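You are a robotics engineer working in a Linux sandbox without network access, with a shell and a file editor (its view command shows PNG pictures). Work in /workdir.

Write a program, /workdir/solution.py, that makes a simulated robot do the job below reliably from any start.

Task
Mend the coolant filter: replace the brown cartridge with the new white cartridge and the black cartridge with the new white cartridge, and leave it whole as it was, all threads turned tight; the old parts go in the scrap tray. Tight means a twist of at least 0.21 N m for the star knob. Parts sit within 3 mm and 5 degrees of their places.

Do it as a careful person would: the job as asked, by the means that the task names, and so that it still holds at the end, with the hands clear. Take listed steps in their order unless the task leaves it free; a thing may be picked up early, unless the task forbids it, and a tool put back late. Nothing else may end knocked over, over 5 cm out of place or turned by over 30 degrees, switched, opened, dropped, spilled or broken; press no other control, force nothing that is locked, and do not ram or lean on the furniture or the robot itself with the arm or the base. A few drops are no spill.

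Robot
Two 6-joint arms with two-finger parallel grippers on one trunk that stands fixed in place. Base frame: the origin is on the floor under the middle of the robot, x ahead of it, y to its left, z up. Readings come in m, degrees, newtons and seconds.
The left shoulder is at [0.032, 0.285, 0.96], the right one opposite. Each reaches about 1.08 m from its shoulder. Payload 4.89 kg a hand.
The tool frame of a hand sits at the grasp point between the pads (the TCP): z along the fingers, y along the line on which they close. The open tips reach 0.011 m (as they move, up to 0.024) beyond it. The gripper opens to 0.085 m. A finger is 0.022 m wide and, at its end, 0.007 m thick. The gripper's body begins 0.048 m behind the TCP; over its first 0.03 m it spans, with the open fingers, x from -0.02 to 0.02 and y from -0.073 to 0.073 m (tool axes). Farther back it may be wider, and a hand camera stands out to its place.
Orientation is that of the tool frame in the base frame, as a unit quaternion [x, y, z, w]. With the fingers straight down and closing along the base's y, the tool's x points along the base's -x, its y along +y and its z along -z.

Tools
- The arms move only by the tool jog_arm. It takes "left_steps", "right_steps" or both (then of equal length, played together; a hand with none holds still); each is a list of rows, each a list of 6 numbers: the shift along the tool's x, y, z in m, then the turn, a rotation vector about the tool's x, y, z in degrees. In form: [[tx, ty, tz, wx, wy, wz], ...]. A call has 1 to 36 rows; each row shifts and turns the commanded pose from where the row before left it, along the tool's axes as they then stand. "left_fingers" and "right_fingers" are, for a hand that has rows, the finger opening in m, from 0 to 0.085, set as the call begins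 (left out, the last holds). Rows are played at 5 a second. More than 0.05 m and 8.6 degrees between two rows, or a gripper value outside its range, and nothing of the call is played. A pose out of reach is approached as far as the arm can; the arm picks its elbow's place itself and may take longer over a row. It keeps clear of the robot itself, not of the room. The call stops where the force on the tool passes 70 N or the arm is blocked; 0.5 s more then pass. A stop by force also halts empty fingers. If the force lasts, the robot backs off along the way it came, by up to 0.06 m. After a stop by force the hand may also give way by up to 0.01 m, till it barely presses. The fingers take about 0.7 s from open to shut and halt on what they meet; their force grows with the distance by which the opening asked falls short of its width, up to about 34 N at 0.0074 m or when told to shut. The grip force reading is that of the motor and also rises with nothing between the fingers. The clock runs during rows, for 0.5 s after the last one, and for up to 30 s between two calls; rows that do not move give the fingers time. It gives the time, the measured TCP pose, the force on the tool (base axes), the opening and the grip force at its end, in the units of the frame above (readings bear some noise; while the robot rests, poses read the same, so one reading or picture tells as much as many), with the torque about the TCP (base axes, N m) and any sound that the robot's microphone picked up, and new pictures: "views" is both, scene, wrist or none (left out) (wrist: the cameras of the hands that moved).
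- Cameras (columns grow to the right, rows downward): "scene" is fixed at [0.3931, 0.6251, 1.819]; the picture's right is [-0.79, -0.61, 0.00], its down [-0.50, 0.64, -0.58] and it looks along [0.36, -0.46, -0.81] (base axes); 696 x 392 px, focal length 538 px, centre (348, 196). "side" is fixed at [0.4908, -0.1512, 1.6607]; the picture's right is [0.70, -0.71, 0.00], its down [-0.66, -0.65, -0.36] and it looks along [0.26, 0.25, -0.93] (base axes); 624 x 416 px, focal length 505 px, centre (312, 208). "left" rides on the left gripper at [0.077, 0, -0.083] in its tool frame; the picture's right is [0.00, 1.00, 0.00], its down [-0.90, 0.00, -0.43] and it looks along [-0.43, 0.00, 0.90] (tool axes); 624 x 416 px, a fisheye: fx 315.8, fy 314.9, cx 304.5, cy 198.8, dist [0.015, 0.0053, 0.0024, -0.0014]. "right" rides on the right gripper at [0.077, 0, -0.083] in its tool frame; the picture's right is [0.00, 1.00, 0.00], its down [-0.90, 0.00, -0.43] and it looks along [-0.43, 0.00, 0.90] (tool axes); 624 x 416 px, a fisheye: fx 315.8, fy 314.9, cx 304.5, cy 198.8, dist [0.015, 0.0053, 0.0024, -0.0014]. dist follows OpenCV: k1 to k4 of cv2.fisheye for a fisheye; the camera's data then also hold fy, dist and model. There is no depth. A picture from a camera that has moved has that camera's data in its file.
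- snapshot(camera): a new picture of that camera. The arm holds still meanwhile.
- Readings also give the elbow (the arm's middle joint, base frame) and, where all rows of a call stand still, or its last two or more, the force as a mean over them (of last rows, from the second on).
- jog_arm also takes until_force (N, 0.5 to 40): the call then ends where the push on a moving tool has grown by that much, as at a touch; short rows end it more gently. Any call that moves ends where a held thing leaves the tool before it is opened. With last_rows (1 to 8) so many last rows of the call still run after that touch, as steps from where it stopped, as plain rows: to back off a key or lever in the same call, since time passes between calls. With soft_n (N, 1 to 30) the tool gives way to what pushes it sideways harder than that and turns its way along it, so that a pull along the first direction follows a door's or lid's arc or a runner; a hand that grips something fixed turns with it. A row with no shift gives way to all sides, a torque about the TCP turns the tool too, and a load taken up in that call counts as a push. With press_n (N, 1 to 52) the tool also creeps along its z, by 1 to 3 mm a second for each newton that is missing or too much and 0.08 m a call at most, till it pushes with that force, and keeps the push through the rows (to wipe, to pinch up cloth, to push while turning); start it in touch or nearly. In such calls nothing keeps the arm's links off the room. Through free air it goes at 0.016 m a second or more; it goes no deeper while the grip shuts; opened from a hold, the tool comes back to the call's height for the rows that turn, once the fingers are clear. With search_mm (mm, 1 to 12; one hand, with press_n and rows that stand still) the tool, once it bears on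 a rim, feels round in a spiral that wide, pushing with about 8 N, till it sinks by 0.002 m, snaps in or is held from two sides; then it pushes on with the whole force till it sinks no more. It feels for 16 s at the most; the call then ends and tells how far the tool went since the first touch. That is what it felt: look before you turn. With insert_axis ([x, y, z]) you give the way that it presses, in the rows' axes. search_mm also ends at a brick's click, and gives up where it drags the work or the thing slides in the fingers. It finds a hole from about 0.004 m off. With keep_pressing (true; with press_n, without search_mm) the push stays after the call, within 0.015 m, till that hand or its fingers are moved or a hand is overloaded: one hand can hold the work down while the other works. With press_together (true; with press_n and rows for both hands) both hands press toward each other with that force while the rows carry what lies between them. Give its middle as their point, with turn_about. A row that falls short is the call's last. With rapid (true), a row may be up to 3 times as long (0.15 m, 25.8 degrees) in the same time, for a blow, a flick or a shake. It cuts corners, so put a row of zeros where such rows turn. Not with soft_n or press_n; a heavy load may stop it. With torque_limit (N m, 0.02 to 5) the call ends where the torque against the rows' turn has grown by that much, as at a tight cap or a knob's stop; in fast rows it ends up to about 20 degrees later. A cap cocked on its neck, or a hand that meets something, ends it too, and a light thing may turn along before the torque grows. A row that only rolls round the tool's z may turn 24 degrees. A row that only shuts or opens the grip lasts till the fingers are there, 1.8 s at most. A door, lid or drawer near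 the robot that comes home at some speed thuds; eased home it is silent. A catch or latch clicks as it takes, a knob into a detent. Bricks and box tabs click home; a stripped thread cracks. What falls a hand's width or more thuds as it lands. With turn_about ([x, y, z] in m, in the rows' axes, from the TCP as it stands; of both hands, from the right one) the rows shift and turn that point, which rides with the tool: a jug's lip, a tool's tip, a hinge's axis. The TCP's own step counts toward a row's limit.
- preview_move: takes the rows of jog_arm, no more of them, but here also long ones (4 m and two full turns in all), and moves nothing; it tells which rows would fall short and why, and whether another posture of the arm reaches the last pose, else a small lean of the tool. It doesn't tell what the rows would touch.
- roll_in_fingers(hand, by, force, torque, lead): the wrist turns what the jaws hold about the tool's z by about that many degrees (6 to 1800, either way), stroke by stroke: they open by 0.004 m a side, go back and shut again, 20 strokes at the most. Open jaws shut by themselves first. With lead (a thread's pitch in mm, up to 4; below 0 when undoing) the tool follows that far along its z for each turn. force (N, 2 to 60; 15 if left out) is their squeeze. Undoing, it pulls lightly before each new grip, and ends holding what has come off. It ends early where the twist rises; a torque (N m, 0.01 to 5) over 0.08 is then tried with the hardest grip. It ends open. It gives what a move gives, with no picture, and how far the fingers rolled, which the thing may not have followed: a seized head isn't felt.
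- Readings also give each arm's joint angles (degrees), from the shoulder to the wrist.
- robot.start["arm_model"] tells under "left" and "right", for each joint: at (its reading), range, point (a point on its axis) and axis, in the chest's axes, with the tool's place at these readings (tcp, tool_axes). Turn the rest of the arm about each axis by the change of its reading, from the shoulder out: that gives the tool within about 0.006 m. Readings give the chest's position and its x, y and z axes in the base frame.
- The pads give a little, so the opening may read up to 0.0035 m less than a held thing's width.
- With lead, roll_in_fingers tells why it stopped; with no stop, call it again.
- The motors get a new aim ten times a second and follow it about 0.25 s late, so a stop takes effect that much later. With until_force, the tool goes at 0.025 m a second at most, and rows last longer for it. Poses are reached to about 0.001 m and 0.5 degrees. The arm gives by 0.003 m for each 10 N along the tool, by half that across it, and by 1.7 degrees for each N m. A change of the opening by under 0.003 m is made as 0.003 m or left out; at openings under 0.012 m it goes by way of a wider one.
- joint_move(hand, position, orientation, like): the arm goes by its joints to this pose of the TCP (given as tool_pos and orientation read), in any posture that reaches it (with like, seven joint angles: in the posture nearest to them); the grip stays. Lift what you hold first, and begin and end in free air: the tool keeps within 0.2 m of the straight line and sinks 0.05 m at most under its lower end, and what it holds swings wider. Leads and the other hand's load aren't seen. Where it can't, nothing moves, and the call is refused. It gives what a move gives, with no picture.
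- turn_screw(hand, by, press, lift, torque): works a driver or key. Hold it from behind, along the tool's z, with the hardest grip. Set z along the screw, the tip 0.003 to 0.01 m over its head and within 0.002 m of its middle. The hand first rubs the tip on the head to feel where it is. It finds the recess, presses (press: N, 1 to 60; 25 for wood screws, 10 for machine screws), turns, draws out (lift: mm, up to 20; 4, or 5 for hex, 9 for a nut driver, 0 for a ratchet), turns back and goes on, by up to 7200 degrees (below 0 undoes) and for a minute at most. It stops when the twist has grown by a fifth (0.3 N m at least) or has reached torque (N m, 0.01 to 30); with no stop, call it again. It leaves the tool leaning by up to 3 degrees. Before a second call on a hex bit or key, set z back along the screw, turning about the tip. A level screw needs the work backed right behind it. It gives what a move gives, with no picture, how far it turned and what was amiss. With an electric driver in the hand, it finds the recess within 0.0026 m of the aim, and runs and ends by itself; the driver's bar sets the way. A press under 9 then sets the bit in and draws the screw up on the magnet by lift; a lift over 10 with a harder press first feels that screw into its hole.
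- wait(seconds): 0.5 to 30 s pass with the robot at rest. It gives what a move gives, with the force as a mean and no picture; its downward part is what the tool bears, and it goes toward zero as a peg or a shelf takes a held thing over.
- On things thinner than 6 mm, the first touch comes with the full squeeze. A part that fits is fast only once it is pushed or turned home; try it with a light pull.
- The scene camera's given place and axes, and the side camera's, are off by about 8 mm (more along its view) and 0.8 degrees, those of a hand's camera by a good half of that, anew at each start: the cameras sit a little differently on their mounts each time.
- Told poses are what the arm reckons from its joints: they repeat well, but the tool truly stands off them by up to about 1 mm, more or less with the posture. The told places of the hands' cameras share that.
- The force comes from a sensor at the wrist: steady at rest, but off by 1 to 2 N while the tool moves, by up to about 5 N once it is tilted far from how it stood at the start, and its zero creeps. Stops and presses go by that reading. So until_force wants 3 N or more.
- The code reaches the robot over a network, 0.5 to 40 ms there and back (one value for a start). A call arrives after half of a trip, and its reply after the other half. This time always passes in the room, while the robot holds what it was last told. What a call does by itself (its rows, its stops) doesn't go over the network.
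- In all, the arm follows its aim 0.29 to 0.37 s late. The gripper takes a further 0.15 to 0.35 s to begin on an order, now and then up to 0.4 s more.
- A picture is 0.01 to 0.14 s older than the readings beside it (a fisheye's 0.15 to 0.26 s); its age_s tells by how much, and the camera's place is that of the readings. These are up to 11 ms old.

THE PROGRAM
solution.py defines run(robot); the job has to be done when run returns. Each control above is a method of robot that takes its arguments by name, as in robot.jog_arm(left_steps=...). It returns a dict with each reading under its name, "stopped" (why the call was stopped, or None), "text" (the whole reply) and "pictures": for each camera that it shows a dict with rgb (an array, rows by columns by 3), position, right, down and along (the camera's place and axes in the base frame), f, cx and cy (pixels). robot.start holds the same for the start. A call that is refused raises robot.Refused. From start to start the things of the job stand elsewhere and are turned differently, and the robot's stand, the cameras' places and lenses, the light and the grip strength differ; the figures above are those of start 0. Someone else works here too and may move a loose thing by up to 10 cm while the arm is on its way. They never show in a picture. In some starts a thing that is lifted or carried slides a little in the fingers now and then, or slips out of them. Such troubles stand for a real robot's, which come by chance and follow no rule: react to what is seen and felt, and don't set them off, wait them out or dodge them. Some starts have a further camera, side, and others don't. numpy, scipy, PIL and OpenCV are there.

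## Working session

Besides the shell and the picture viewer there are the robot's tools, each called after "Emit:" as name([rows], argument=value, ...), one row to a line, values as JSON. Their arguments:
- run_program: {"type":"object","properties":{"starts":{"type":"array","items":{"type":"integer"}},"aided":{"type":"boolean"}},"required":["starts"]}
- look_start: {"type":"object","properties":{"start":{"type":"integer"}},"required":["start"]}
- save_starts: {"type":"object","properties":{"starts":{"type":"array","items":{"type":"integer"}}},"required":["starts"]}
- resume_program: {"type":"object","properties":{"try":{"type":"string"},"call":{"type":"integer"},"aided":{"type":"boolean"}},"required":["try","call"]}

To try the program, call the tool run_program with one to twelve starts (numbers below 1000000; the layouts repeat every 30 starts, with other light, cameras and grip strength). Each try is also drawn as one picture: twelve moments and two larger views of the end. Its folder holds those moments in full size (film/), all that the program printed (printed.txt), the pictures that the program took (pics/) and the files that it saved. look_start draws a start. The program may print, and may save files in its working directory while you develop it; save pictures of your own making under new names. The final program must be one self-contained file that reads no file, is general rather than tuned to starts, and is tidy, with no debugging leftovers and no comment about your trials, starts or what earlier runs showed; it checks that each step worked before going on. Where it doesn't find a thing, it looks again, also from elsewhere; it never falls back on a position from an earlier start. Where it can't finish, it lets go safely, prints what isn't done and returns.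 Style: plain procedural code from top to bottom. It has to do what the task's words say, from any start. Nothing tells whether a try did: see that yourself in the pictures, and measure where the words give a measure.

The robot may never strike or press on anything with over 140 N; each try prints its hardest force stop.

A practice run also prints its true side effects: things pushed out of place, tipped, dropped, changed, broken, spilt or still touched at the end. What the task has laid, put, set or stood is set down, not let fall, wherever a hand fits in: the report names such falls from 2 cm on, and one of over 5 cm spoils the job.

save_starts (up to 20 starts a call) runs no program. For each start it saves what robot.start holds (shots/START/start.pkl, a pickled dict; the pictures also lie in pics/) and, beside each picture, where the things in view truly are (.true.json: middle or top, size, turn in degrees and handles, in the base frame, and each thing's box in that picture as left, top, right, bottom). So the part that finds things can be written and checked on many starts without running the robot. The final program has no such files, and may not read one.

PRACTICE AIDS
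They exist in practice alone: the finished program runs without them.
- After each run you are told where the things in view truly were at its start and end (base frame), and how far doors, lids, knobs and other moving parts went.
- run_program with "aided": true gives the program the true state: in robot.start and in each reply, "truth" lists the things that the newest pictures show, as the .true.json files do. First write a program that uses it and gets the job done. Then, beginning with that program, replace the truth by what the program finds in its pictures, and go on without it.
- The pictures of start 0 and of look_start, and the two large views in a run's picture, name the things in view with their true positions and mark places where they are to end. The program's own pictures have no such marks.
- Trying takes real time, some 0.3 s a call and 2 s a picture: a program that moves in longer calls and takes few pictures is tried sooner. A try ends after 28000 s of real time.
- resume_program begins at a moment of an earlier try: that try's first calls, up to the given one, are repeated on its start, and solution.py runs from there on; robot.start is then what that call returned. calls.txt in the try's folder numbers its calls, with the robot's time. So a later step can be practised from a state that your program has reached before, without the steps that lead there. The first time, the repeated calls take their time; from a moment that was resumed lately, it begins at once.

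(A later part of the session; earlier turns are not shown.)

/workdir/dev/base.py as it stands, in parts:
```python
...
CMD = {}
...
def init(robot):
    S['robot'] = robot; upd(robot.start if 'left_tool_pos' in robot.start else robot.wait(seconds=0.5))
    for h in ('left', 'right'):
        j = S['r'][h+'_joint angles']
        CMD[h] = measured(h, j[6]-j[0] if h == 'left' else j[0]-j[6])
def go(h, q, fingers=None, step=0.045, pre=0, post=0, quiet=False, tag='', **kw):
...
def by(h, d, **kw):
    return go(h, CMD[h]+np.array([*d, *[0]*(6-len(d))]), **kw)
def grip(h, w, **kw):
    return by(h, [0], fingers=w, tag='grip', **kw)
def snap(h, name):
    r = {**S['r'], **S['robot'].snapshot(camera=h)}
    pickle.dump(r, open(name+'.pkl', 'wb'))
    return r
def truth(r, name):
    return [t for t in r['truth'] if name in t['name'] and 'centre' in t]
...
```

```bash
cd /workdir; d=$(ls -d runs/* | tail -1); cut -c1-170 $d/printed.txt | head -42
```

```text
203.6  r at [0.6638 0.0016 0.8973] -87.6 e [0. 0. 0.] [0. 0. 0.] F [0.3, 0.0, -0.7] Tz 0.0 w 0.0156 stopped in row 12 (right hand): the held thing left the tool; the comm
205.7  r at [6.501e-01 1.000e-04 7.733e-01] -87.6 e [0.1 0.1 3.3] [0.  0.2 0.2] F [-1.8, -2.6, 8.4] Tz 0.02 w 0.0 
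206.8  r at [6.502e-01 1.000e-04 7.733e-01] -87.6 e [0.2 0.1 0. ] [0. 0. 0.] F [0.7, -1.3, 0.9] Tz 0.01 w 0.0 stopped in row 3 (right hand): the force on the tool changed
208.6 grip r at [6.496e-01 5.000e-04 7.724e-01] -87.6 e [-0.4  0.5 -0.9] [ 0.  -0.   0.2] F [-0.13, -0.83, 0.57] Tz 0.01 w 0.0747 
210.1  r at [6.493e-01 4.000e-04 9.295e-01] -87.6 e [-0.7  0.4 -0.5] [ 0.  -0.   0.2] F [-0.9, -0.4, -1.2] Tz -0.01 w 0.0747 
   T filter lid [0.685, 0.005, 0.753] [0.17, 0.058, 0.026] -70.0 0 [0.74, 0.766]
213.6  r at [ 0.8134 -0.0127  0.9008] 25.9 e [0.4 0.1 0.8] [-0.1  0.1  0.3] F [-0.8, -0.9, -0.8] Tz 0.0 w 0.0396 
214.7  r at [ 0.8129 -0.0124  0.8495] 25.8 e [-0.1  0.4  0.8] [-0.2  0.2  0.3] F [-1.2, -0.7, -0.6] Tz 0.01 w 0.0396 
216.1 grip r at [ 0.813  -0.0125  0.8495] 25.8 e [-0.   0.3  0.8] [-0.2  0.1  0.4] F [-0.77, -0.85, -0.15] Tz 0.0 w 0.0159 
217.4  r at [ 0.8129 -0.0126  0.8532] 25.8 e [-0.1  0.2  0.5] [-0.2  0.2  0.3] F [-0.24, -0.39, -1.38] Tz -0.01 w 0.0159 
218.6  r at [ 0.813  -0.0125  0.857 ] 25.8 e [-0.   0.3  0.3] [-0.2  0.2  0.3] F [-0.49, -0.21, -0.89] Tz 0.0 w 0.0159 
219.8  r at [ 0.8133 -0.0125  0.8617] 25.8 e [0.3 0.3 1. ] [-0.2  0.2  0.3] F [-0.9, -0.46, -1.4] Tz 0.0 w 0.0159 
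221.2  r at [ 0.8133 -0.0123  0.9337] 25.8 e [0. 0. 0.] [0. 0. 0.] F [-0.1, -0.4, -0.4] Tz 0.0 w 0.0 stopped in row 5 (right hand): the held thing left the tool; the comm
223.2  r at [ 0.7996 -0.21    0.9451] 0.1 e [-0.4  0.   0.1] [ 0.1 -0.1  0.3] F [-1.1, 0.3, -0.2] Tz 0.01 w 0.0 
224.7  r at [ 0.8004 -0.2102  0.845 ] 0.1 e [ 0.4 -0.2  0. ] [ 0.1 -0.2  0.2] F [-1.0, -1.5, 0.4] Tz 0.03 w 0.0 
227.5  r at [ 0.8001 -0.2101  0.8246] 0.1 e [ 0.1 -0.1 -0.4] [ 0.1 -0.2  0.2] F [-1.0, -0.9, -0.6] Tz 0.01 w 0.0 
228.9 grip r at [ 0.8001 -0.2101  0.8246] 0.1 e [ 0.1 -0.1 -0.4] [ 0.1 -0.2  0.3] F [-1.06, -0.83, -0.46] Tz 0.01 w 0.0399 
230.2  r at [ 0.8003 -0.2103  0.9301] 0.1 e [ 0.3 -0.3  0.1] [ 0.1 -0.1  0.3] F [-1.1, -0.8, -1.0] Tz -0.01 w 0.0399 
   T brown cartridge [0.785, 0.045, 0.799] [0.042, 0.042, 0.082] -64.0 0 [0.758, 0.84]
   T black cartridge [0.813, -0.013, 0.799] [0.042, 0.042, 0.082] -63.0 0 [0.758, 0.84]
232.4  r at [0.7846 0.0451 0.9008] -64.0 e [-0.4  0.3  0.8] [-0.  -0.3 -0.2] F [-0.4, -1.2, 0.2] Tz 0.01 w 0.0399 
233.4  r at [0.7843 0.0446 0.8493] -63.9 e [-0.7 -0.2  0.6] [ 0.1 -0.3 -0. ] F [-0.8, -1.0, 0.0] Tz 0.01 w 0.0399 
234.7 grip r at [0.7842 0.0445 0.8492] -63.9 e [-0.8 -0.3  0.5] [0.1 0.1 0.2] F [-0.44, -0.43, -0.48] Tz 0.01 w 0.0159 
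235.9  r at [0.7844 0.0444 0.8531] -63.9 e [-0.6 -0.4  0.4] [0.1 0.1 0.2] F [-0.99, -0.62, -1.13] Tz 0.0 w 0.0159 
237.2  r at [0.7844 0.0446 0.8576] -63.9 e [-0.6 -0.2  0.9] [0.1 0.1 0.2] F [-0.74, -0.21, -1.56] Tz -0.02 w 0.0159 
238.4  r at [0.7841 0.0445 0.8617] -63.9 e [-0.9 -0.3  1. ] [0.1 0.1 0.2] F [-0.33, -0.53, -1.53] Tz 0.01 w 0.0159 
240.0  r at [0.7844 0.0446 0.9453] -63.9 e [-0.6 -0.2  0.3] [ 0.1 -0.2 -0.1] F [-1.4, 0.1, -2.3] Tz 0.01 w 0.0159 
242.5  r at [ 0.73   -0.2104  0.9455] 0.1 e [ 0.  -0.4  0.5] [ 0.1 -0.4  0.2] F [-0.7, -0.2, -1.3] Tz 0.0 w 0.0159 
243.9  r at [ 0.7303 -0.2107  0.8458] 0.0 e [ 0.3 -0.7  0.8] [ 0.  -0.4  0. ] F [-0.9, -0.4, -1.0] Tz 0.03 w 0.0159 
245.8  r at [ 0.7306 -0.2104  0.8376] 0.0 e [ 0.6 -0.4  0. ] [ 0.  -0.3  0.2] F [-0.7, -0.4, 0.7] Tz 0.03 w 0.0159 stopped in row 7 (right hand): the force on the tool ch
247.2 grip r at [ 0.7306 -0.2104  0.8376] 0.0 e [ 0.6 -0.4  0. ] [ 0.  -0.4  0.2] F [-0.43, -0.4, 0.22] Tz 0.03 w 0.0396 
248.5  r at [ 0.7303 -0.2106  0.9298] 0.0 e [ 0.3 -0.6 -0.2] [ 0.  -0.1  0. ] F [-0.7, -0.2, -1.6] Tz 0.0 w 0.0396 
   T brown cartridge [0.731, -0.211, 0.787] [0.042, 0.042, 0.082] 0.0 0 [0.746, 0.828]
   T black cartridge [0.813, -0.013, 0.799] [0.042, 0.042, 0.082] -63.0 0 [0.758, 0.84]
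251.2  r at [0.7996 0.015  0.8996] 26.2 e [ 0.6 -1.  -0.4] [ 0.2 -0.2 -0.1] F [-0.9, -0.1, -1.2] Tz 0.01 w 0.0852 
254.5  r at [ 0.6207 -0.3304  0.9997] 0.0 e [ 0.7 -0.4 -0.3] [ 0.  -0.1  0. ] F [-1.1, -0.4, -1.1] Tz -0.01 w 0.0852 
256.3  l at [0.8078 0.2204 0.9004] 0.1 e [-0.2 -0.6  0.4] [ 0.1 -0.2  0.1] F [0.6, -0.3, 0.3] Tz 0.01 w 0.0405 
257.4  l at [0.8082 0.2205 0.838 ] 0.2 e [ 0.2 -0.5  0.3] [0.2 0.  0. ] F [0.0, -0.5, 0.3] Tz 0.03 w 0.0405 
258.8 grip l at [0.8082 0.2205 0.838 ] 0.2 e [ 0.2 -0.5  0.3] [0.2 0.  0. ] F [-0.11, -0.05, 0.25] Tz 0.04 w 0.0156 
260.1  l at [0.8081 0.2203 0.8428] 0.2 e [ 0.1 -0.7  0.1] [0.2 0.  0. ] F [0.59, -0.31, -0.63] Tz 0.01 w 0.0156 
261.4  l at [0.8077 0.2205 0.9159] 0.2 e [0. 0. 0.] [0. 0. 0.] F [0.1, -0.4, 0.4] Tz 0.01 w 0.0 stopped in row 5 (left hand): the held thing left the tool; the commanded 
263.7  l at [ 0.8129 -0.0131  0.9447] 0.2 e [-0.1 -0.3 -0.3] [ 0.2 -0.1  0.1] F [-0.2, -0.3, 0.0] Tz 0.0 w 0.0 
```

```bash
cd /workdir; cat > dev/e5.py <<'E'
def steps(h, d, n, name, tag):
    for i in range(n):
        r = by(h, d, quiet=True)
        s = snap(h, f'{tag}{i}')
        p = np.array(r[h+'_tool_pos'])
        ts = sorted(truth(s, name), key=lambda t: np.linalg.norm(t['centre']-p))
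        t = ts[0] if ts else dict(centre=p, tilt=-1, yaw=0)
        print(r['t'], tag, p, ((t['centre']-p)*1000).round(0), t['tilt'], t['yaw'], r[h+'_gripper_width'], r[h+'_gripper_force'], r[h+'_force'], (r['stopped'] or '')[:70])
        if r['stopped']: return False
    return True
def run(robot):
    init(robot)
    c = np.array([0.799, 0.016]); yaw = 26.0
    u = np.array([-np.sin(np.radians(yaw)), np.cos(np.radians(yaw))])
    h = 'right'
    steps(h, [-0.015, 0, 0], 10, 'lid', 'lid')
    grip(h, 0.075); go(h, [0.65, 0.0, 0.93])
    b = c-0.032*u
    for k in range(2):
        go(h, [*b, 0.90, yaw], fingers=0.04)
        go(h, [*b, 0.85]); go(h, [*b, 0.847], step=0.002, until_force=4); grip(h, 0.0)
        if steps(h, [0, 0, 0.012], 8, 'black', f'old{k}_'):
            go(h, [0.8, -0.21, 0.945]); go(h, [0.8, -0.21, 0.845]); go(h, [0.8, -0.21, 0.825], step=0.002, until_force=4); grip(h, 0.04); by(h, [0, 0, 0.1])
            break
    go(h, [0.62, -0.33, 1.0, 0])
    h = 'left'; t = [0.808, 0.221]
    go(h, [*t, 0.90, 0], fingers=0.06)
    go(h, [*t, 0.802]); grip(h, 0.0)
    steps(h, [0, 0, 0.012], 10, 'white', 'new')
E
cat dev/base.py dev/e5.py > solution.py
```

```text
(no output)
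```

Emit:
resume_program(try="006_start0", call=80, aided=true)

```text
start 0: the program ran to its end; ended at 247 s after 71 calls; force stops 0; side effects: cartridge is still touched; picture: runs/008_start0/film.png
truly, at the start (base frame, m): filter housing middle [0.799, 0.016, 0.793], turned -64.0 degrees; white cartridge middle [0.743, 0.261, 0.788], turned -122.0 degrees; white cartridge middle [0.808, 0.221, 0.788], turned -122.0 degrees; filter lid middle [0.799, 0.016, 0.835], turned -64.0 degrees; star knob middle [0.767, 0.081, 0.848], turned -64.0 degrees; star knob middle [0.831, -0.049, 0.848], turned -64.0 degrees; scrap tray top [0.758, -0.207, 0.746], turned -89.0 degrees; scrap tray middle [0.758, -0.207, 0.759], turned -89.0 degrees; cartridge stand middle [0.776, 0.241, 0.749], turned -122.0 degrees
truly, at the end (base frame, m): filter housing middle [0.799, 0.016, 0.793], turned -64.0 degrees; white cartridge middle [0.743, 0.261, 0.788], turned -122.0 degrees; white cartridge middle [0.806, 0.22, 0.908], turned -122.0 degrees; filter lid middle [0.646, 0.015, 0.753], turned -64.0 degrees; star knob middle [0.66, 0.15, 0.755], turned 60.0 degrees; star knob middle [0.62, -0.12, 0.755], turned 0.0 degrees; brown cartridge middle [0.785, 0.045, 0.799], turned -64.0 degrees; black cartridge middle [0.8, -0.21, 0.787], turned -64.0 degrees; scrap tray top [0.758, -0.207, 0.746], turned -89.0 degrees; cartridge stand middle [0.776, 0.241, 0.749], turned -122.0 degrees; coolant filter leaflet middle [1.017, 0.099, 0.873], turned -88.0 degrees; scrap tray middle [0.758, -0.207, 0.759], turned -89.0 degrees; blue hose plug middle [0.796, 0.51, 0.747], turned 170.0 degrees; yellow hose plug middle [0.824, 0.51, 0.747], turned 170.0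 degrees; yellow hose plug middle [0.768, 0.51, 0.747], turned 170.0 degrees; blue hose plug middle [0.74, 0.51, 0.747], turned 170.0 degrees
.   0. -48.] 0 -64.0 0.0159 33.8 [-0.4, -0.3, -0.8] 
221.7 old0_ [ 0.8127 -0.0124  0.9074] [  0.  -1. -48.] 0 -64.0 0.0159 33.9 [-0.4, -0.3, -1.4] 
222.5 old0_ [ 0.8127 -0.0123  0.9195] [  0.  -1. -48.] 0 -64.0 0.0159 33.0 [-0.9, 0.0, -1.5] 
223.4 old0_ [ 0.8127 -0.0124  0.9317] [  0.  -1. -49.] 0 -64.0 0.0159 34.3 [-0.9, 0.1, -1.3] 
224.2 old0_ [ 0.8129 -0.0123  0.944 ] [  0.  -1. -49.] 0 -64.0 0.0159 33.5 [-1.2, -0.6, -0.2] 
225.9  r at [ 0.7993 -0.2097  0.9462] 26.1 e [-0.7  0.3  1.2] [ 0.1 -0.1  0.1] F [-0.4, -0.3, -1.2] Tz 0.0 w 0.0159 
227.1  r at [ 0.7995 -0.2097  0.8461] 26.1 e [-0.5  0.3  1.1] [ 0.1 -0.1  0.1] F [-0.2, -0.3, -1.5] Tz 0.01 w 0.0159 
229.2  r at [ 0.8002 -0.2095  0.8362] 26.1 e [0.2 0.5 0. ] [ 0.1 -0.1  0.1] F [-1.0, -1.0, 0.2] Tz 0.01 w 0.0159 stopped in row 8 (right hand): the force on the tool changed by as much as was asked; the commanded pose now lies on the row's lin
230.4 grip r at [ 0.8002 -0.2095  0.8362] 26.1 e [0.2 0.5 0. ] [ 0.1 -0.1  0.1] F [-1.02, -0.96, -0.16] Tz 0.01 w 0.0396 
231.6  r at [ 0.7992 -0.209   0.9359] 26.1 e [-0.8  1.  -0.3] [ 0.1 -0.1  0.1] F [-1.0, -1.0, -1.0] Tz -0.01 w 0.0396 
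233.4  r at [ 0.619  -0.3298  0.9998] -0.1 e [-1.   0.2 -0.2] [-0.1  0.3 -0.2] F [-1.8, -1.2, -0.4] Tz -0.01 w 0.0396 
235.3  l at [0.8078 0.2196 0.9003] 0.1 e [-0.2 -1.4  0.3] [ 0.1 -0.2  0.1] F [0.0, -0.6, 0.4] Tz 0.02 w 0.0603 
236.5  l at [0.8081 0.2204 0.8031] 0.1 e [ 0.1 -0.6  1.1] [0.1 0.  0. ] F [-0.1, -0.2, 0.3] Tz 0.04 w 0.0603 
238.6 grip l at [0.8082 0.2205 0.8027] 0.1 e [ 0.2 -0.5  0.7] [ 0.1  0.1 -0.1] F [0.03, -0.16, -0.06] Tz 0.03 w 0.042 
239.4 new [0.8079 0.2206 0.8139] [ -1.  -1. -14.] 0 -122.0 0.042 33.0 [0.0, -0.3, -0.4] 
240.2 new [0.8079 0.2207 0.8262] [ -1.  -1. -14.] 0 -122.0 0.042 33.8 [0.6, -0.2, -0.4] 
241.1 new [0.8078 0.2207 0.838 ] [ -1.  -1. -14.] 0 -122.0 0.042 33.1 [0.2, -0.2, -0.5] 
241.9 new [0.8078 0.2205 0.8502] [ -1.  -1. -14.] 0 -122.0 0.042 33.8 [0.2, -0.2, -0.8] 
242.8 new [0.8075 0.2208 0.8619] [ -0.  -1. -14.] 0 -122.0 0.042 33.7 [0.0, 0.0, -1.2] 
243.6 new [0.808  0.2207 0.8742] [ -1.  -1. -14.] 0 -122.0 0.042 33.9 [0.2, -0.5, -0.6] 
244.5 new [0.808  0.2206 0.8858] [ -1.  -1. -14.] 0 -122.0 0.042 33.3 [0.2, -0.5, -0.7] 
245.3 new [0.808  0.2208 0.898 ] [ -1.  -1. -14.] 0 -122.0 0.042 34.1 [0.3, -0.1, -0.8] 
246.1 new [0.8071 0.2204 0.9109] [ -0.  -0. -14.] 0 -122.0 0.042 32.9 [-0.4, -0.3, -0.3] 
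247.0 new [0.807  0.2201 0.9222] [ -1.  -0. -14.] 0 -122.0 0.042 33.9 [0.5, 0.0, -0.5]
```

```bash
cd /workdir; d=$(ls -d runs/* | tail -1); cut -c1-150 $d/printed.txt | head -22
```

```text
201.5 lid [0.7839 0.0162 0.8969] [ 0. -0. -6.] 0 -64.0 0.0579 33.6 [-0.1, -0.2, -3.6] 
202.3 lid [0.7692 0.0157 0.8966] [-0.  0. -7.] 0 -64.0 0.0579 33.9 [0.2, -0.5, -3.9] 
203.2 lid [0.7544 0.0164 0.8971] [-0. -0. -6.] 0 -64.0 0.0579 33.9 [-0.9, -1.1, -3.0] 
204.0 lid [0.7392 0.0159 0.8964] [-0.  0. -6.] 0 -64.0 0.0579 34.0 [-0.5, -1.0, -3.3] 
204.9 lid [0.7237 0.016  0.8972] [ 0.  0. -6.] 0 -64.0 0.0579 33.6 [-1.1, -0.6, -3.1] 
205.7 lid [0.7088 0.0161 0.8973] [ 0. -0. -6.] 0 -64.0 0.0579 33.8 [-0.6, -0.5, -3.5] 
206.6 lid [0.6942 0.0159 0.8966] [-0.  0. -7.] 0 -64.0 0.0579 34.2 [-0.5, -0.3, -2.9] 
207.4 lid [0.6792 0.0162 0.8969] [-0. -0. -6.] 0 -64.0 0.0579 34.1 [0.2, -0.1, -3.0] 
208.3 lid [0.6643 0.0162 0.8969] [ 1. -0. -6.] 0 -64.0 0.0579 33.3 [-0.4, -0.6, -3.2] 
209.1 lid [0.649  0.0163 0.8973] [ 0. -0. -6.] 0 -64.0 0.0579 33.7 [-0.4, -1.0, -3.1] 
210.3 grip r at [0.649  0.0164 0.8975] -64.0 e [-0.3  0.5  0.9] [0. 0. 0.] F [-0.61, -0.89, -1.51] Tz 0.01 w 0.0747  heard: thud
211.2  r at [6.499e-01 8.000e-04 9.301e-01] -64.0 e [-0.1  0.8  0.1] [0.  0.1 0.1] F [-0.8, -1.0, -0.2] Tz -0.01 w 0.0747 
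214.0  r at [ 0.8124 -0.0123  0.9011] 26.1 e [-0.6  0.5  1.1] [ 0.1 -0.2 -0. ] F [-0.8, -0.4, -0.6] Tz 0.01 w 0.0396 
215.0  r at [ 0.8127 -0.0121  0.8511] 26.1 e [-0.3  0.7  1.1] [ 0.1 -0.1  0.1] F [-0.8, -0.7, -0.7] Tz 0.01 w 0.0396 
216.1  r at [ 0.8127 -0.0123  0.8479] 26.1 e [-0.3  0.5  0.9] [ 0.1 -0.1  0.1] F [-0.5, -1.3, -0.3] Tz 0.0 w 0.0396 
217.5 grip r at [ 0.8128 -0.0124  0.8479] 26.1 e [-0.2  0.4  0.9] [ 0.1 -0.1  0.1] F [-0.46, -1.43, -0.34] Tz 0.01 w 0.0159 
218.3 old0_ [ 0.8129 -0.0121  0.8596] [  0.   0. -49.] 0 -64.0 0.0159 33.7 [-0.6, -0.9, -1.0] 
219.2 old0_ [ 0.8127 -0.0124  0.8721] [  0.   0. -49.] 0 -64.0 0.0159 34.1 [-0.2, -0.6, -2.1] 
220.0 old0_ [ 0.8126 -0.0122  0.8835] [  0.   0. -48.] 0 -64.0 0.0159 33.9 [-0.5, -0.6, -1.9] 
220.8 old0_ [ 0.8126 -0.0122  0.8961] [  0.   0. -48.] 0 -64.0 0.0159 33.8 [-0.4, -0.3, -0.8] 
221.7 old0_ [ 0.8127 -0.0124  0.9074] [  0.  -1. -48.] 0 -64.0 0.0159 33.9 [-0.4, -0.3, -1.4] 
222.5 old0_ [ 0.8127 -0.0123  0.9195] [  0.  -1. -48.] 0 -64.0 0.0159 33.0 [-0.9, 0.0, -1.5] 
```

```bash
cd /workdir; cat > dev/e6.py <<'E'
def run(robot):
    init(robot)
    h = 'left'
    ws = sorted(truth(robot.start, 'white'), key=lambda t: t['centre'][0])
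    H = truth(robot.start, 'housing')[0]['centre']
    t = np.array(ws[0]['centre'])
    def find(tag):
        s = snap(h, tag); p = CMD[h][:3]
        for o in s['truth']:
            if 'centre' in o and 'hose' not in o['name']:
                old = [a['centre'] for a in robot.start['truth'] if a['name'] == o['name'] and 'centre' in a]
                if old and 'white' not in o['name'] and min(np.linalg.norm(np.subtract(a, o['centre'])) for a in old) > 0.003: print('MOVED', o['name'], o['centre'], o['yaw'], old)
        return min(truth(s, 'white'), key=lambda o: np.linalg.norm(np.subtract(o['centre'], p)[:2]))
    home = np.array([t[0]-0.1, t[1]+0.03])
    for k in range(8):
        deep = k % 2
        go(h, [t[0], t[1], 0.90, 0], fingers=0.06, quiet=True)
        o = find(f'a{k}')
        if np.linalg.norm(o['centre']-t) > 0.004: print('cart moved', o['centre'], t)
        if o['tilt'] > 5: print('tilted', o); break
        t = np.array(o['centre']); dz = 0.012 if deep else 0.049
        go(h, [t[0], t[1], 0.90], quiet=True)
        go(h, [t[0], t[1], t[2]+dz], quiet=True); r = grip(h, 0.0, quiet=True); t0 = r['t']; p0 = CMD[h][:3].copy()
        z = 0.781+dz+0.022
        path = [[t[0], t[1], z], [home[0], home[1], z], [home[0], home[1]+0.08, z], [home[0], home[1]-0.03, z], [home[0], home[1]+0.02, z]]
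        ev = ''
        for i, p in enumerate(path):
            r = go(h, p, step=0.025, quiet=True)
            if r['stopped']: ev = f"leg {i} after {r['t']-t0:.1f}s {r['stopped'][:60]}"; break
        o = find(f'b{k}')
        print(k, 'deep' if deep else 'stem', ev, ((o['centre']-np.array(r[h+'_tool_pos'])+[0, 0, dz])*1000).round(0), o['tilt'], r[h+'_gripper_width'], r[h+'_gripper_force'])
        if not r['stopped']:
            by(h, [0, 0, -0.035], step=0.005, until_force=3, quiet=True)
        grip(h, 0.06, quiet=True); go(h, [*CMD[h][:2], 0.9], quiet=True)
        t = np.array([*o['centre'][:2], 0.781])
E
cat dev/base.py dev/e6.py > solution.py
```

```text
(no output)
```

Emit:
run_program(starts=[0,1,2,3,4,7], aided=true)

```text
start 0: the program ran to its end; ended at 123 s after 112 calls; force stops 0; side effects: none; picture: runs/009_start0/film.png
truly, at the start (base frame, m): filter housing middle [0.799, 0.016, 0.793], turned -64.0 degrees; white cartridge middle [0.743, 0.261, 0.788], turned -122.0 degrees; white cartridge middle [0.808, 0.221, 0.788], turned -122.0 degrees; filter lid middle [0.799, 0.016, 0.835], turned -64.0 degrees; star knob middle [0.767, 0.081, 0.848], turned -64.0 degrees; star knob middle [0.831, -0.049, 0.848], turned -64.0 degrees; scrap tray top [0.758, -0.207, 0.746], turned -89.0 degrees; scrap tray middle [0.758, -0.207, 0.759], turned -89.0 degrees; cartridge stand middle [0.776, 0.241, 0.749], turned -122.0 degrees
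truly, at the end (base frame, m): filter housing middle [0.799, 0.016, 0.793], turned -64.0 degrees; white cartridge middle [0.642, 0.311, 0.781], turned -122.0 degrees; white cartridge middle [0.808, 0.221, 0.788], turned -122.0 degrees; filter lid middle [0.799, 0.016, 0.835], turned -64.0 degrees; star knob middle [0.767, 0.081, 0.848], turned -64.0 degrees; star knob middle [0.831, -0.049, 0.848], turned -64.0 degrees; scrap tray top [0.758, -0.207, 0.746], turned -89.0 degrees; cartridge stand middle [0.776, 0.241, 0.749], turned -122.0 degrees; yellow hose plug middle [0.656, 0.51, 0.747], turned 170.0 degrees; blue hose plug middle [0.628, 0.51, 0.747], turned 170.0 degrees; blue hose plug middle [0.684, 0.51, 0.747], turned 170.0 degrees; yellow hose plug middle [0.712, 0.51, 0.747], turned 170.0 degrees; blue hose plug middle [0.74, 0.51, 0.747], turned 170.0 degrees; yellow hose plug middle [0.768, 0.51, 0.747], turned 170.0 degrees; blue hose plug middle [0.796, 0.51, 0.747], turned 170.0 degrees; yellow hose plug middle [0.824, 0.51, 0.747], turned 170.0 degrees
0 stem  [ 1. -0.  1.] 1 0.0156 33.9
1 deep  [-0. -0.  1.] 0 0.042 33.5
2 stem  [ 0. -1. -0.] 0 0.0156 34.1
3 deep  [-0. -1.  0.] 0 0.042 33.7
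4 stem  [ 1. -1. -0.] 0 0.0156 33.7
5 deep  [ 0. -0. -0.] 0 0.042 33.5
6 stem  [ 0. -0. -0.] 0 0.0156 33.5
7 deep  [-0.  0.  0.] 0 0.042 33.2

start 1: the program ran to its end; ended at 124 s after 112 calls; force stops 0; side effects: none; picture: runs/009_start1/film.png
truly, at the start (base frame, m): filter housing middle [0.868, 0.011, 0.793], turned -65.0 degrees; white cartridge middle [0.763, 0.295, 0.788], turned -121.0 degrees; white cartridge middle [0.828, 0.256, 0.788], turned -121.0 degrees; filter lid middle [0.868, 0.011, 0.835], turned -65.0 degrees; star knob middle [0.838, 0.076, 0.848], turned -65.0 degrees; star knob middle [0.898, -0.054, 0.848], turned -65.0 degrees; scrap tray top [0.855, -0.209, 0.746], turned -84.0 degrees; cartridge stand middle [0.796, 0.275, 0.749], turned -121.0 degrees; scrap tray middle [0.855, -0.209, 0.759], turned -84.0 degrees
truly, at the end (base frame, m): filter housing middle [0.868, 0.011, 0.793], turned -65.0 degrees; white cartridge middle [0.663, 0.346, 0.781], turned -120.0 degrees; white cartridge middle [0.828, 0.256, 0.788], turned -121.0 degrees; filter lid middle [0.868, 0.011, 0.835], turned -65.0 degrees; star knob middle [0.838, 0.076, 0.848], turned -65.0 degrees; star knob middle [0.898, -0.054, 0.848], turned -65.0 degrees; scrap tray top [0.855, -0.209, 0.746], turned -84.0 degrees; cartridge stand middle [0.796, 0.275, 0.749], turned -121.0 degrees; blue hose plug middle [0.678, 0.51, 0.747], turned 170.0 degrees; yellow hose plug middle [0.706, 0.51, 0.747], turned 170.0 degrees; blue hose plug middle [0.734, 0.51, 0.747], turned 170.0 degrees; yellow hose plug middle [0.762, 0.51, 0.747], turned 170.0 degrees; blue hose plug middle [0.79, 0.51, 0.747], turned 170.0 degrees; yellow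 hose plug middle [0.818, 0.51, 0.747], turned 170.0 degrees; blue hose plug middle [0.846, 0.51, 0.747], turned 170.0 degrees; yellow hose plug middle [0.874, 0.51, 0.747], turned 170.0 degrees
0 stem  [-0.  0.  1.] 0 0.0156 30.8
1 deep  [ 1.  0. -1.] 0 0.0416 30.9
2 stem  [1. 0. 0.] 1 0.0156 30.9
3 deep  [ 1. -0. -0.] 0 0.0416 30.8
4 stem  [ 1. -0.  0.] 0 0.0156 31.3
5 deep  [-0. -0.  1.] 0 0.0416 30.7
6 stem  [ 1. -0. -0.] 1 0.0156 30.4
7 deep  [ 0.  0. -1.] 0 0.0416 30.5

start 2: the program ran to its end; ended at 129 s after 112 calls; force stops 0; side effects: none; picture: runs/009_start2/film.png
truly, at the start (base frame, m): filter housing middle [0.855, 0.031, 0.793], turned -70.0 degrees; white cartridge middle [0.792, 0.25, 0.788], turned -103.0 degrees; white cartridge middle [0.866, 0.232, 0.788], turned -103.0 degrees; filter lid middle [0.855, 0.031, 0.835], turned -70.0 degrees; star knob middle [0.83, 0.099, 0.848], turned -70.0 degrees; star knob middle [0.879, -0.036, 0.848], turned -70.0 degrees; scrap tray top [0.796, -0.208, 0.746], turned -99.0 degrees; scrap tray middle [0.796, -0.208, 0.759], turned -99.0 degrees; cartridge stand middle [0.829, 0.241, 0.749], turned -103.0 degrees; blue hose plug middle [0.678, 0.51, 0.747], turned 170.0 degrees; yellow hose plug middle [0.706, 0.51, 0.747], turned 170.0 degrees; blue hose plug middle [0.734, 0.51, 0.747], turned 170.0 degrees; yellow hose plug middle [0.762, 0.51, 0.747], turned 170.0 degrees; blue hose plug middle [0.79, 0.51, 0.747], turned 170.0 degrees; yellow hose plug middle [0.818, 0.51, 0.747], turned 170.0 degrees; blue hose plug middle [0.846, 0.51, 0.747], turned 170.0 degrees
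truly, at the end (base frame, m): filter housing middle [0.855, 0.031, 0.793], turned -70.0 degrees; white cartridge middle [0.692, 0.301, 0.781], turned -99.0 degrees; white cartridge middle [0.866, 0.232, 0.788], turned -103.0 degrees; filter lid middle [0.855, 0.031, 0.835], turned -70.0 degrees; star knob middle [0.83, 0.099, 0.848], turned -70.0 degrees; star knob middle [0.879, -0.036, 0.848], turned -70.0 degrees; scrap tray top [0.796, -0.208, 0.746], turned -99.0 degrees; cartridge stand middle [0.829, 0.241, 0.749], turned -103.0 degrees; blue hose plug middle [0.678, 0.51, 0.747], turned 170.0 degrees; yellow hose plug middle [0.706, 0.51, 0.747], turned 170.0 degrees; blue hose plug middle [0.734, 0.51, 0.747], turned 170.0 degrees; yellow hose plug middle [0.762, 0.51, 0.747], turned 170.0 degrees; blue hose plug middle [0.79, 0.51, 0.747], turned 170.0 degrees; yellow hose plug middle [0.818, 0.51, 0.747], turned 170.0 degrees; scrap tray middle [0.796, -0.208, 0.759], turned -99.0 degrees; blue hose plug middle [0.846, 0.51, 0.747], turned 170.0 degrees
0 stem  [-0.  0.  0.] 0 0.0155 39.6
1 deep  [1. 1. 0.] 0 0.0415 38.4
2 stem  [-0.  0.  0.] 0 0.0155 38.6
3 deep  [-0.  0.  0.] 0 0.0415 37.8
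4 stem  [0. 1. 0.] 0 0.0155 38.7
5 deep  [ -2.   1. -22.] 0 0.0415 38.5
6 stem  [ 0. -0. -0.] 0 0.0155 39.8
7 deep  [-0.  0.  0.] 0 0.0415 38.8

start 3: the program ran to its end; ended at 121 s after 112 calls; force stops 0; side effects: none; picture: runs/009_start3/film.png
truly, at the start (base frame, m): filter housing middle [0.712, 0.049, 0.793], turned -34.0 degrees; white cartridge middle [0.799, 0.256, 0.788], turned -81.0 degrees; white cartridge middle [0.874, 0.268, 0.788], turned -81.0 degrees; filter lid middle [0.712, 0.049, 0.835], turned -34.0 degrees; star knob middle [0.652, 0.09, 0.848], turned -34.0 degrees; star knob middle [0.772, 0.009, 0.848], turned -34.0 degrees; scrap tray top [0.715, -0.148, 0.746], turned -84.0 degrees; scrap tray middle [0.715, -0.148, 0.759], turned -84.0 degrees; blue hose plug middle [0.628, 0.51, 0.747], turned 170.0 degrees; yellow hose plug middle [0.656, 0.51, 0.747], turned 170.0 degrees; blue hose plug middle [0.684, 0.51, 0.747], turned 170.0 degrees; yellow hose plug middle [0.712, 0.51, 0.747], turned 170.0 degrees; cartridge stand middle [0.836, 0.262, 0.749], turned -81.0 degrees; blue hose plug middle [0.74, 0.51, 0.747], turned 170.0 degrees; yellow hose plug middle [0.768, 0.51, 0.747], turned 170.0 degrees
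truly, at the end (base frame, m): filter housing middle [0.712, 0.049, 0.793], turned -34.0 degrees; white cartridge middle [0.699, 0.306, 0.781], turned -81.0 degrees; white cartridge middle [0.874, 0.268, 0.788], turned -81.0 degrees; filter lid middle [0.712, 0.049, 0.835], turned -34.0 degrees; star knob middle [0.652, 0.09, 0.848], turned -34.0 degrees; star knob middle [0.772, 0.009, 0.848], turned -34.0 degrees; scrap tray top [0.715, -0.148, 0.746], turned -84.0 degrees; cartridge stand middle [0.836, 0.262, 0.749], turned -81.0 degrees; yellow hose plug middle [0.712, 0.51, 0.747], turned 170.0 degrees; blue hose plug middle [0.684, 0.51, 0.747], turned 170.0 degrees; blue hose plug middle [0.74, 0.51, 0.747], turned 170.0 degrees; yellow hose plug middle [0.656, 0.51, 0.747], turned 170.0 degrees; yellow hose plug middle [0.768, 0.51, 0.747], turned 170.0 degrees; blue hose plug middle [0.628, 0.51, 0.747], turned 170.0 degrees; blue hose plug middle [0.796, 0.51, 0.747], turned 170.0 degrees; yellow hose plug middle [0.824, 0.51, 0.747], turned 170.0 degrees
0 stem  [ 0. -0.  1.] 1 0.0156 40.6
1 deep  [-0. -1.  1.] 0 0.0416 40.2
2 stem  [ 0. -1.  0.] 0 0.0156 40.9
3 deep  [ 0. -1.  1.] 0 0.0416 40.9
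4 stem  [ 0. -1.  0.] 0 0.0156 40.9
5 deep  [-0. -1.  0.] 0 0.0416 40.9
6 stem  [-0. -1.  0.] 0 0.0156 40.7
7 deep  [-0. -1. -0.] 0 0.0416 40.6

start 4: the program ran to its end; ended at 127 s after 112 calls; force stops 0; side effects: none; picture: runs/009_start4/film.png
truly, at the start (base frame, m): filter housing middle [0.823, 0.066, 0.793], turned -89.0 degrees; white cartridge middle [0.773, 0.31, 0.788], turned -107.0 degrees; white cartridge middle [0.846, 0.288, 0.788], turned -107.0 degrees; filter lid middle [0.823, 0.066, 0.835], turned -89.0 degrees; star knob middle [0.822, 0.138, 0.848], turned -89.0 degrees; star knob middle [0.825, -0.006, 0.848], turned -89.0 degrees; scrap tray top [0.847, -0.13, 0.746], turned -87.0 degrees; cartridge stand middle [0.809, 0.299, 0.749], turned -107.0 degrees; blue hose plug middle [0.678, 0.56, 0.747], turned 170.0 degrees; yellow hose plug middle [0.706, 0.56, 0.747], turned 170.0 degrees; blue hose plug middle [0.734, 0.56, 0.747], turned 170.0 degrees; yellow hose plug middle [0.762, 0.56, 0.747], turned 170.0 degrees; blue hose plug middle [0.79, 0.56, 0.747], turned 170.0 degrees; yellow hose plug middle [0.818, 0.56, 0.747], turned 170.0 degrees; blue hose plug middle [0.846, 0.56, 0.747], turned 170.0 degrees
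truly, at the end (base frame, m): filter housing middle [0.823, 0.066, 0.793], turned -89.0 degrees; white cartridge middle [0.673, 0.361, 0.781], turned -106.0 degrees; white cartridge middle [0.846, 0.288, 0.788], turned -107.0 degrees; filter lid middle [0.823, 0.066, 0.835], turned -89.0 degrees; star knob middle [0.822, 0.138, 0.848], turned -89.0 degrees; star knob middle [0.825, -0.006, 0.848], turned -89.0 degrees; scrap tray top [0.847, -0.13, 0.746], turned -87.0 degrees; cartridge stand middle [0.809, 0.299, 0.749], turned -107.0 degrees; blue hose plug middle [0.678, 0.56, 0.747], turned 170.0 degrees; yellow hose plug middle [0.706, 0.56, 0.747], turned 170.0 degrees; blue hose plug middle [0.734, 0.56, 0.747], turned 170.0 degrees; yellow hose plug middle [0.762, 0.56, 0.747], turned 170.0 degrees; blue hose plug middle [0.79, 0.56, 0.747], turned 170.0 degrees; yellow hose plug middle [0.818, 0.56, 0.747], turned 170.0 degrees; blue hose plug middle [0.846, 0.56, 0.747], turned 170.0 degrees; yellow hose plug middle [0.874, 0.56, 0.747], turned 170.0 degrees
0 stem  [-0. -0.  1.] 0 0.016 39.9
1 deep  [ 0. -0. -0.] 0 0.042 40.3
2 stem  [0. 1. 1.] 0 0.016 39.9
3 deep  [-1.  1. -0.] 0 0.042 39.4
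4 stem  [-0.  0.  0.] 0 0.016 40.0
5 deep  [-0. -0.  0.] 0 0.042 39.7
6 stem  [ 0.  0. -1.] 0 0.016 39.4
7 deep  [-1. -0.  0.] 0 0.042 39.7

start 7: the program ran to its end; ended at 125 s after 112 calls; force stops 0; side effects: none; picture: runs/009_start7/film.png
truly, at the start (base frame, m): filter housing middle [0.865, 0.005, 0.793], turned -69.0 degrees; white cartridge middle [0.811, 0.225, 0.788], turned -111.0 degrees; white cartridge middle [0.882, 0.198, 0.788], turned -111.0 degrees; filter lid middle [0.865, 0.005, 0.835], turned -69.0 degrees; star knob middle [0.84, 0.072, 0.848], turned -69.0 degrees; star knob middle [0.891, -0.063, 0.848], turned -69.0 degrees; scrap tray top [0.812, -0.196, 0.746], turned -89.0 degrees; scrap tray middle [0.812, -0.196, 0.759], turned -89.0 degrees
truly, at the end (base frame, m): filter housing middle [0.865, 0.005, 0.793], turned -69.0 degrees; white cartridge middle [0.711, 0.275, 0.781], turned -111.0 degrees; white cartridge middle [0.882, 0.198, 0.788], turned -111.0 degrees; filter lid middle [0.865, 0.005, 0.835], turned -69.0 degrees; star knob middle [0.84, 0.072, 0.848], turned -69.0 degrees; star knob middle [0.891, -0.063, 0.848], turned -69.0 degrees; scrap tray top [0.812, -0.196, 0.746], turned -89.0 degrees; cartridge stand middle [0.847, 0.211, 0.749], turned -111.0 degrees; blue hose plug middle [0.728, 0.46, 0.747], turned 170.0 degrees; yellow hose plug middle [0.756, 0.46, 0.747], turned 170.0 degrees; blue hose plug middle [0.784, 0.46, 0.747], turned 170.0 degrees; yellow hose plug middle [0.812, 0.46, 0.747], turned 170.0 degrees; blue hose plug middle [0.84, 0.46, 0.747], turned 170.0 degrees; yellow hose plug middle [0.868, 0.46, 0.747], turned 170.0 degrees; blue hose plug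 middle [0.896, 0.46, 0.747], turned 170.0 degrees; yellow hose plug middle [0.924, 0.46, 0.747], turned 170.0 degrees
0 stem  [-0.  0.  0.] 0 0.0159 40.0
1 deep  [-0. -0.  0.] 0 0.042 39.2
2 stem  [-1. -0.  0.] 0 0.0159 39.7
3 deep  [-0. -0.  0.] 0 0.042 39.6
4 stem  [-1. -1. -0.] 0 0.0159 39.5
5 deep  [-1.  0.  1.] 0 0.042 40.2
6 stem  [ 0. -0.  1.] 0 0.0159 40.0
7 deep  [-1. -0.  0.] 0 0.042 39.9
```

```bash
cd /workdir; for d in $(ls -d runs/* | tail -6); do echo $d; cut -c1-190 $d/printed.txt | head -22; done
```

```text
runs/009_start0
0 stem  [ 1. -0.  1.] 1 0.0156 33.9
1 deep  [-0. -0.  1.] 0 0.042 33.5
2 stem  [ 0. -1. -0.] 0 0.0156 34.1
3 deep  [-0. -1.  0.] 0 0.042 33.7
4 stem  [ 1. -1. -0.] 0 0.0156 33.7
5 deep  [ 0. -0. -0.] 0 0.042 33.5
6 stem  [ 0. -0. -0.] 0 0.0156 33.5
7 deep  [-0.  0.  0.] 0 0.042 33.2
runs/009_start1
0 stem  [-0.  0.  1.] 0 0.0156 30.8
1 deep  [ 1.  0. -1.] 0 0.0416 30.9
2 stem  [1. 0. 0.] 1 0.0156 30.9
3 deep  [ 1. -0. -0.] 0 0.0416 30.8
4 stem  [ 1. -0.  0.] 0 0.0156 31.3
5 deep  [-0. -0.  1.] 0 0.0416 30.7
6 stem  [ 1. -0. -0.] 1 0.0156 30.4
7 deep  [ 0.  0. -1.] 0 0.0416 30.5
runs/009_start2
0 stem  [-0.  0.  0.] 0 0.0155 39.6
1 deep  [1. 1. 0.] 0 0.0415 38.4
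2 stem  [-0.  0.  0.] 0 0.0155 38.6
3 deep  [-0.  0.  0.] 0 0.0415 37.8
4 stem  [0. 1. 0.] 0 0.0155 38.7
5 deep  [ -2.   1. -22.] 0 0.0415 38.5
6 stem  [ 0. -0. -0.] 0 0.0155 39.8
7 deep  [-0.  0.  0.] 0 0.0415 38.8
runs/009_start3
0 stem  [ 0. -0.  1.] 1 0.0156 40.6
1 deep  [-0. -1.  1.] 0 0.0416 40.2
2 stem  [ 0. -1.  0.] 0 0.0156 40.9
3 deep  [ 0. -1.  1.] 0 0.0416 40.9
4 stem  [ 0. -1.  0.] 0 0.0156 40.9
5 deep  [-0. -1.  0.] 0 0.0416 40.9
6 stem  [-0. -1.  0.] 0 0.0156 40.7
7 deep  [-0. -1. -0.] 0 0.0416 40.6
runs/009_start4
0 stem  [-0. -0.  1.] 0 0.016 39.9
1 deep  [ 0. -0. -0.] 0 0.042 40.3
2 stem  [0. 1. 1.] 0 0.016 39.9
3 deep  [-1.  1. -0.] 0 0.042 39.4
4 stem  [-0.  0.  0.] 0 0.016 40.0
5 deep  [-0. -0.  0.] 0 0.042 39.7
6 stem  [ 0.  0. -1.] 0 0.016 39.4
7 deep  [-1. -0.  0.] 0 0.042 39.7
runs/009_start7
0 stem  [-0.  0.  0.] 0 0.0159 40.0
1 deep  [-0. -0.  0.] 0 0.042 39.2
2 stem  [-1. -0.  0.] 0 0.0159 39.7
3 deep  [-0. -0.  0.] 0 0.042 39.6
4 stem  [-1. -1. -0.] 0 0.0159 39.5
5 deep  [-1.  0.  1.] 0 0.042 40.2
6 stem  [ 0. -0.  1.] 0 0.0159 40.0
7 deep  [-1. -0.  0.] 0 0.042 39.9
```

```bash
cd /workdir; cat > dev/e7.py <<'E'
def run(robot):
    init(robot)
    h = 'left'
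    ws = sorted(truth(robot.start, 'white'), key=lambda t: t['centre'][0])
    t = np.array(ws[0]['centre'])
    seen = set()
    def find(tag):
        s = snap(h, tag); p = CMD[h][:3]
        for o in s['truth']:
            if 'centre' in o and 'hose' not in o['name']:
                old = [a['centre'] for a in robot.start['truth'] if a['name'] == o['name'] and 'centre' in a]
                if old and 'white' not in o['name'] and min(np.linalg.norm(np.subtract(a, o['centre'])) for a in old) > 0.003 and o['name'] not in seen: print('MOVED', o['name'], o['centre'], o['yaw'], old); seen.add(o['name'])
        return min(truth(s, 'white'), key=lambda o: np.linalg.norm(np.subtract(o['centre'], p)[:2]))
    home = np.array([t[0]-0.1, t[1]+0.03])
    for k in range(7):
        go(h, [t[0], t[1], 0.90, 0], fingers=0.06, quiet=True)
        o = find(f'a{k}')
        if np.linalg.norm(o['centre']-t) > 0.01: print('cart moved', o['centre'], t)
        if o['tilt'] > 5: print('tilted', o); break
        t = np.array(o['centre']); dz = 0.008
        go(h, [t[0], t[1], 0.90], quiet=True)
        go(h, [t[0], t[1], t[2]+dz], quiet=True); r = grip(h, 0.0, quiet=True); t0 = r['t']; p0 = CMD[h][:3].copy()
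        z = 0.781+dz+0.11
        path = [[t[0], t[1], z], [home[0], home[1]+0.08, z], [home[0], home[1]-0.06, z], [home[0], home[1]+0.02, z-0.05]]
        ev = ''
        for i, p in enumerate(path):
            r = go(h, p, step=0.025, quiet=True)
            o = find(f'b{k}')
            e = ((o['centre']-np.array(r[h+'_tool_pos'])+[0, 0, dz])*1000).round(0)
            ev += ' .' if np.abs(e).max() < 2 else f" [{e} t{o['tilt']} y{o['yaw']}]"
            if r['stopped']: ev += f" OUT after {r['t']-t0:.1f}s"; break
        print(k, ev)
        if not r['stopped']:
            by(h, [0, 0, -0.075], step=0.005, until_force=3, quiet=True)
        grip(h, 0.06, quiet=True); go(h, [*CMD[h][:2], 0.9], quiet=True)
        t = np.array([*o['centre'][:2], 0.781])
E
cat dev/base.py dev/e7.py > solution.py
```

```text
(no output)
```

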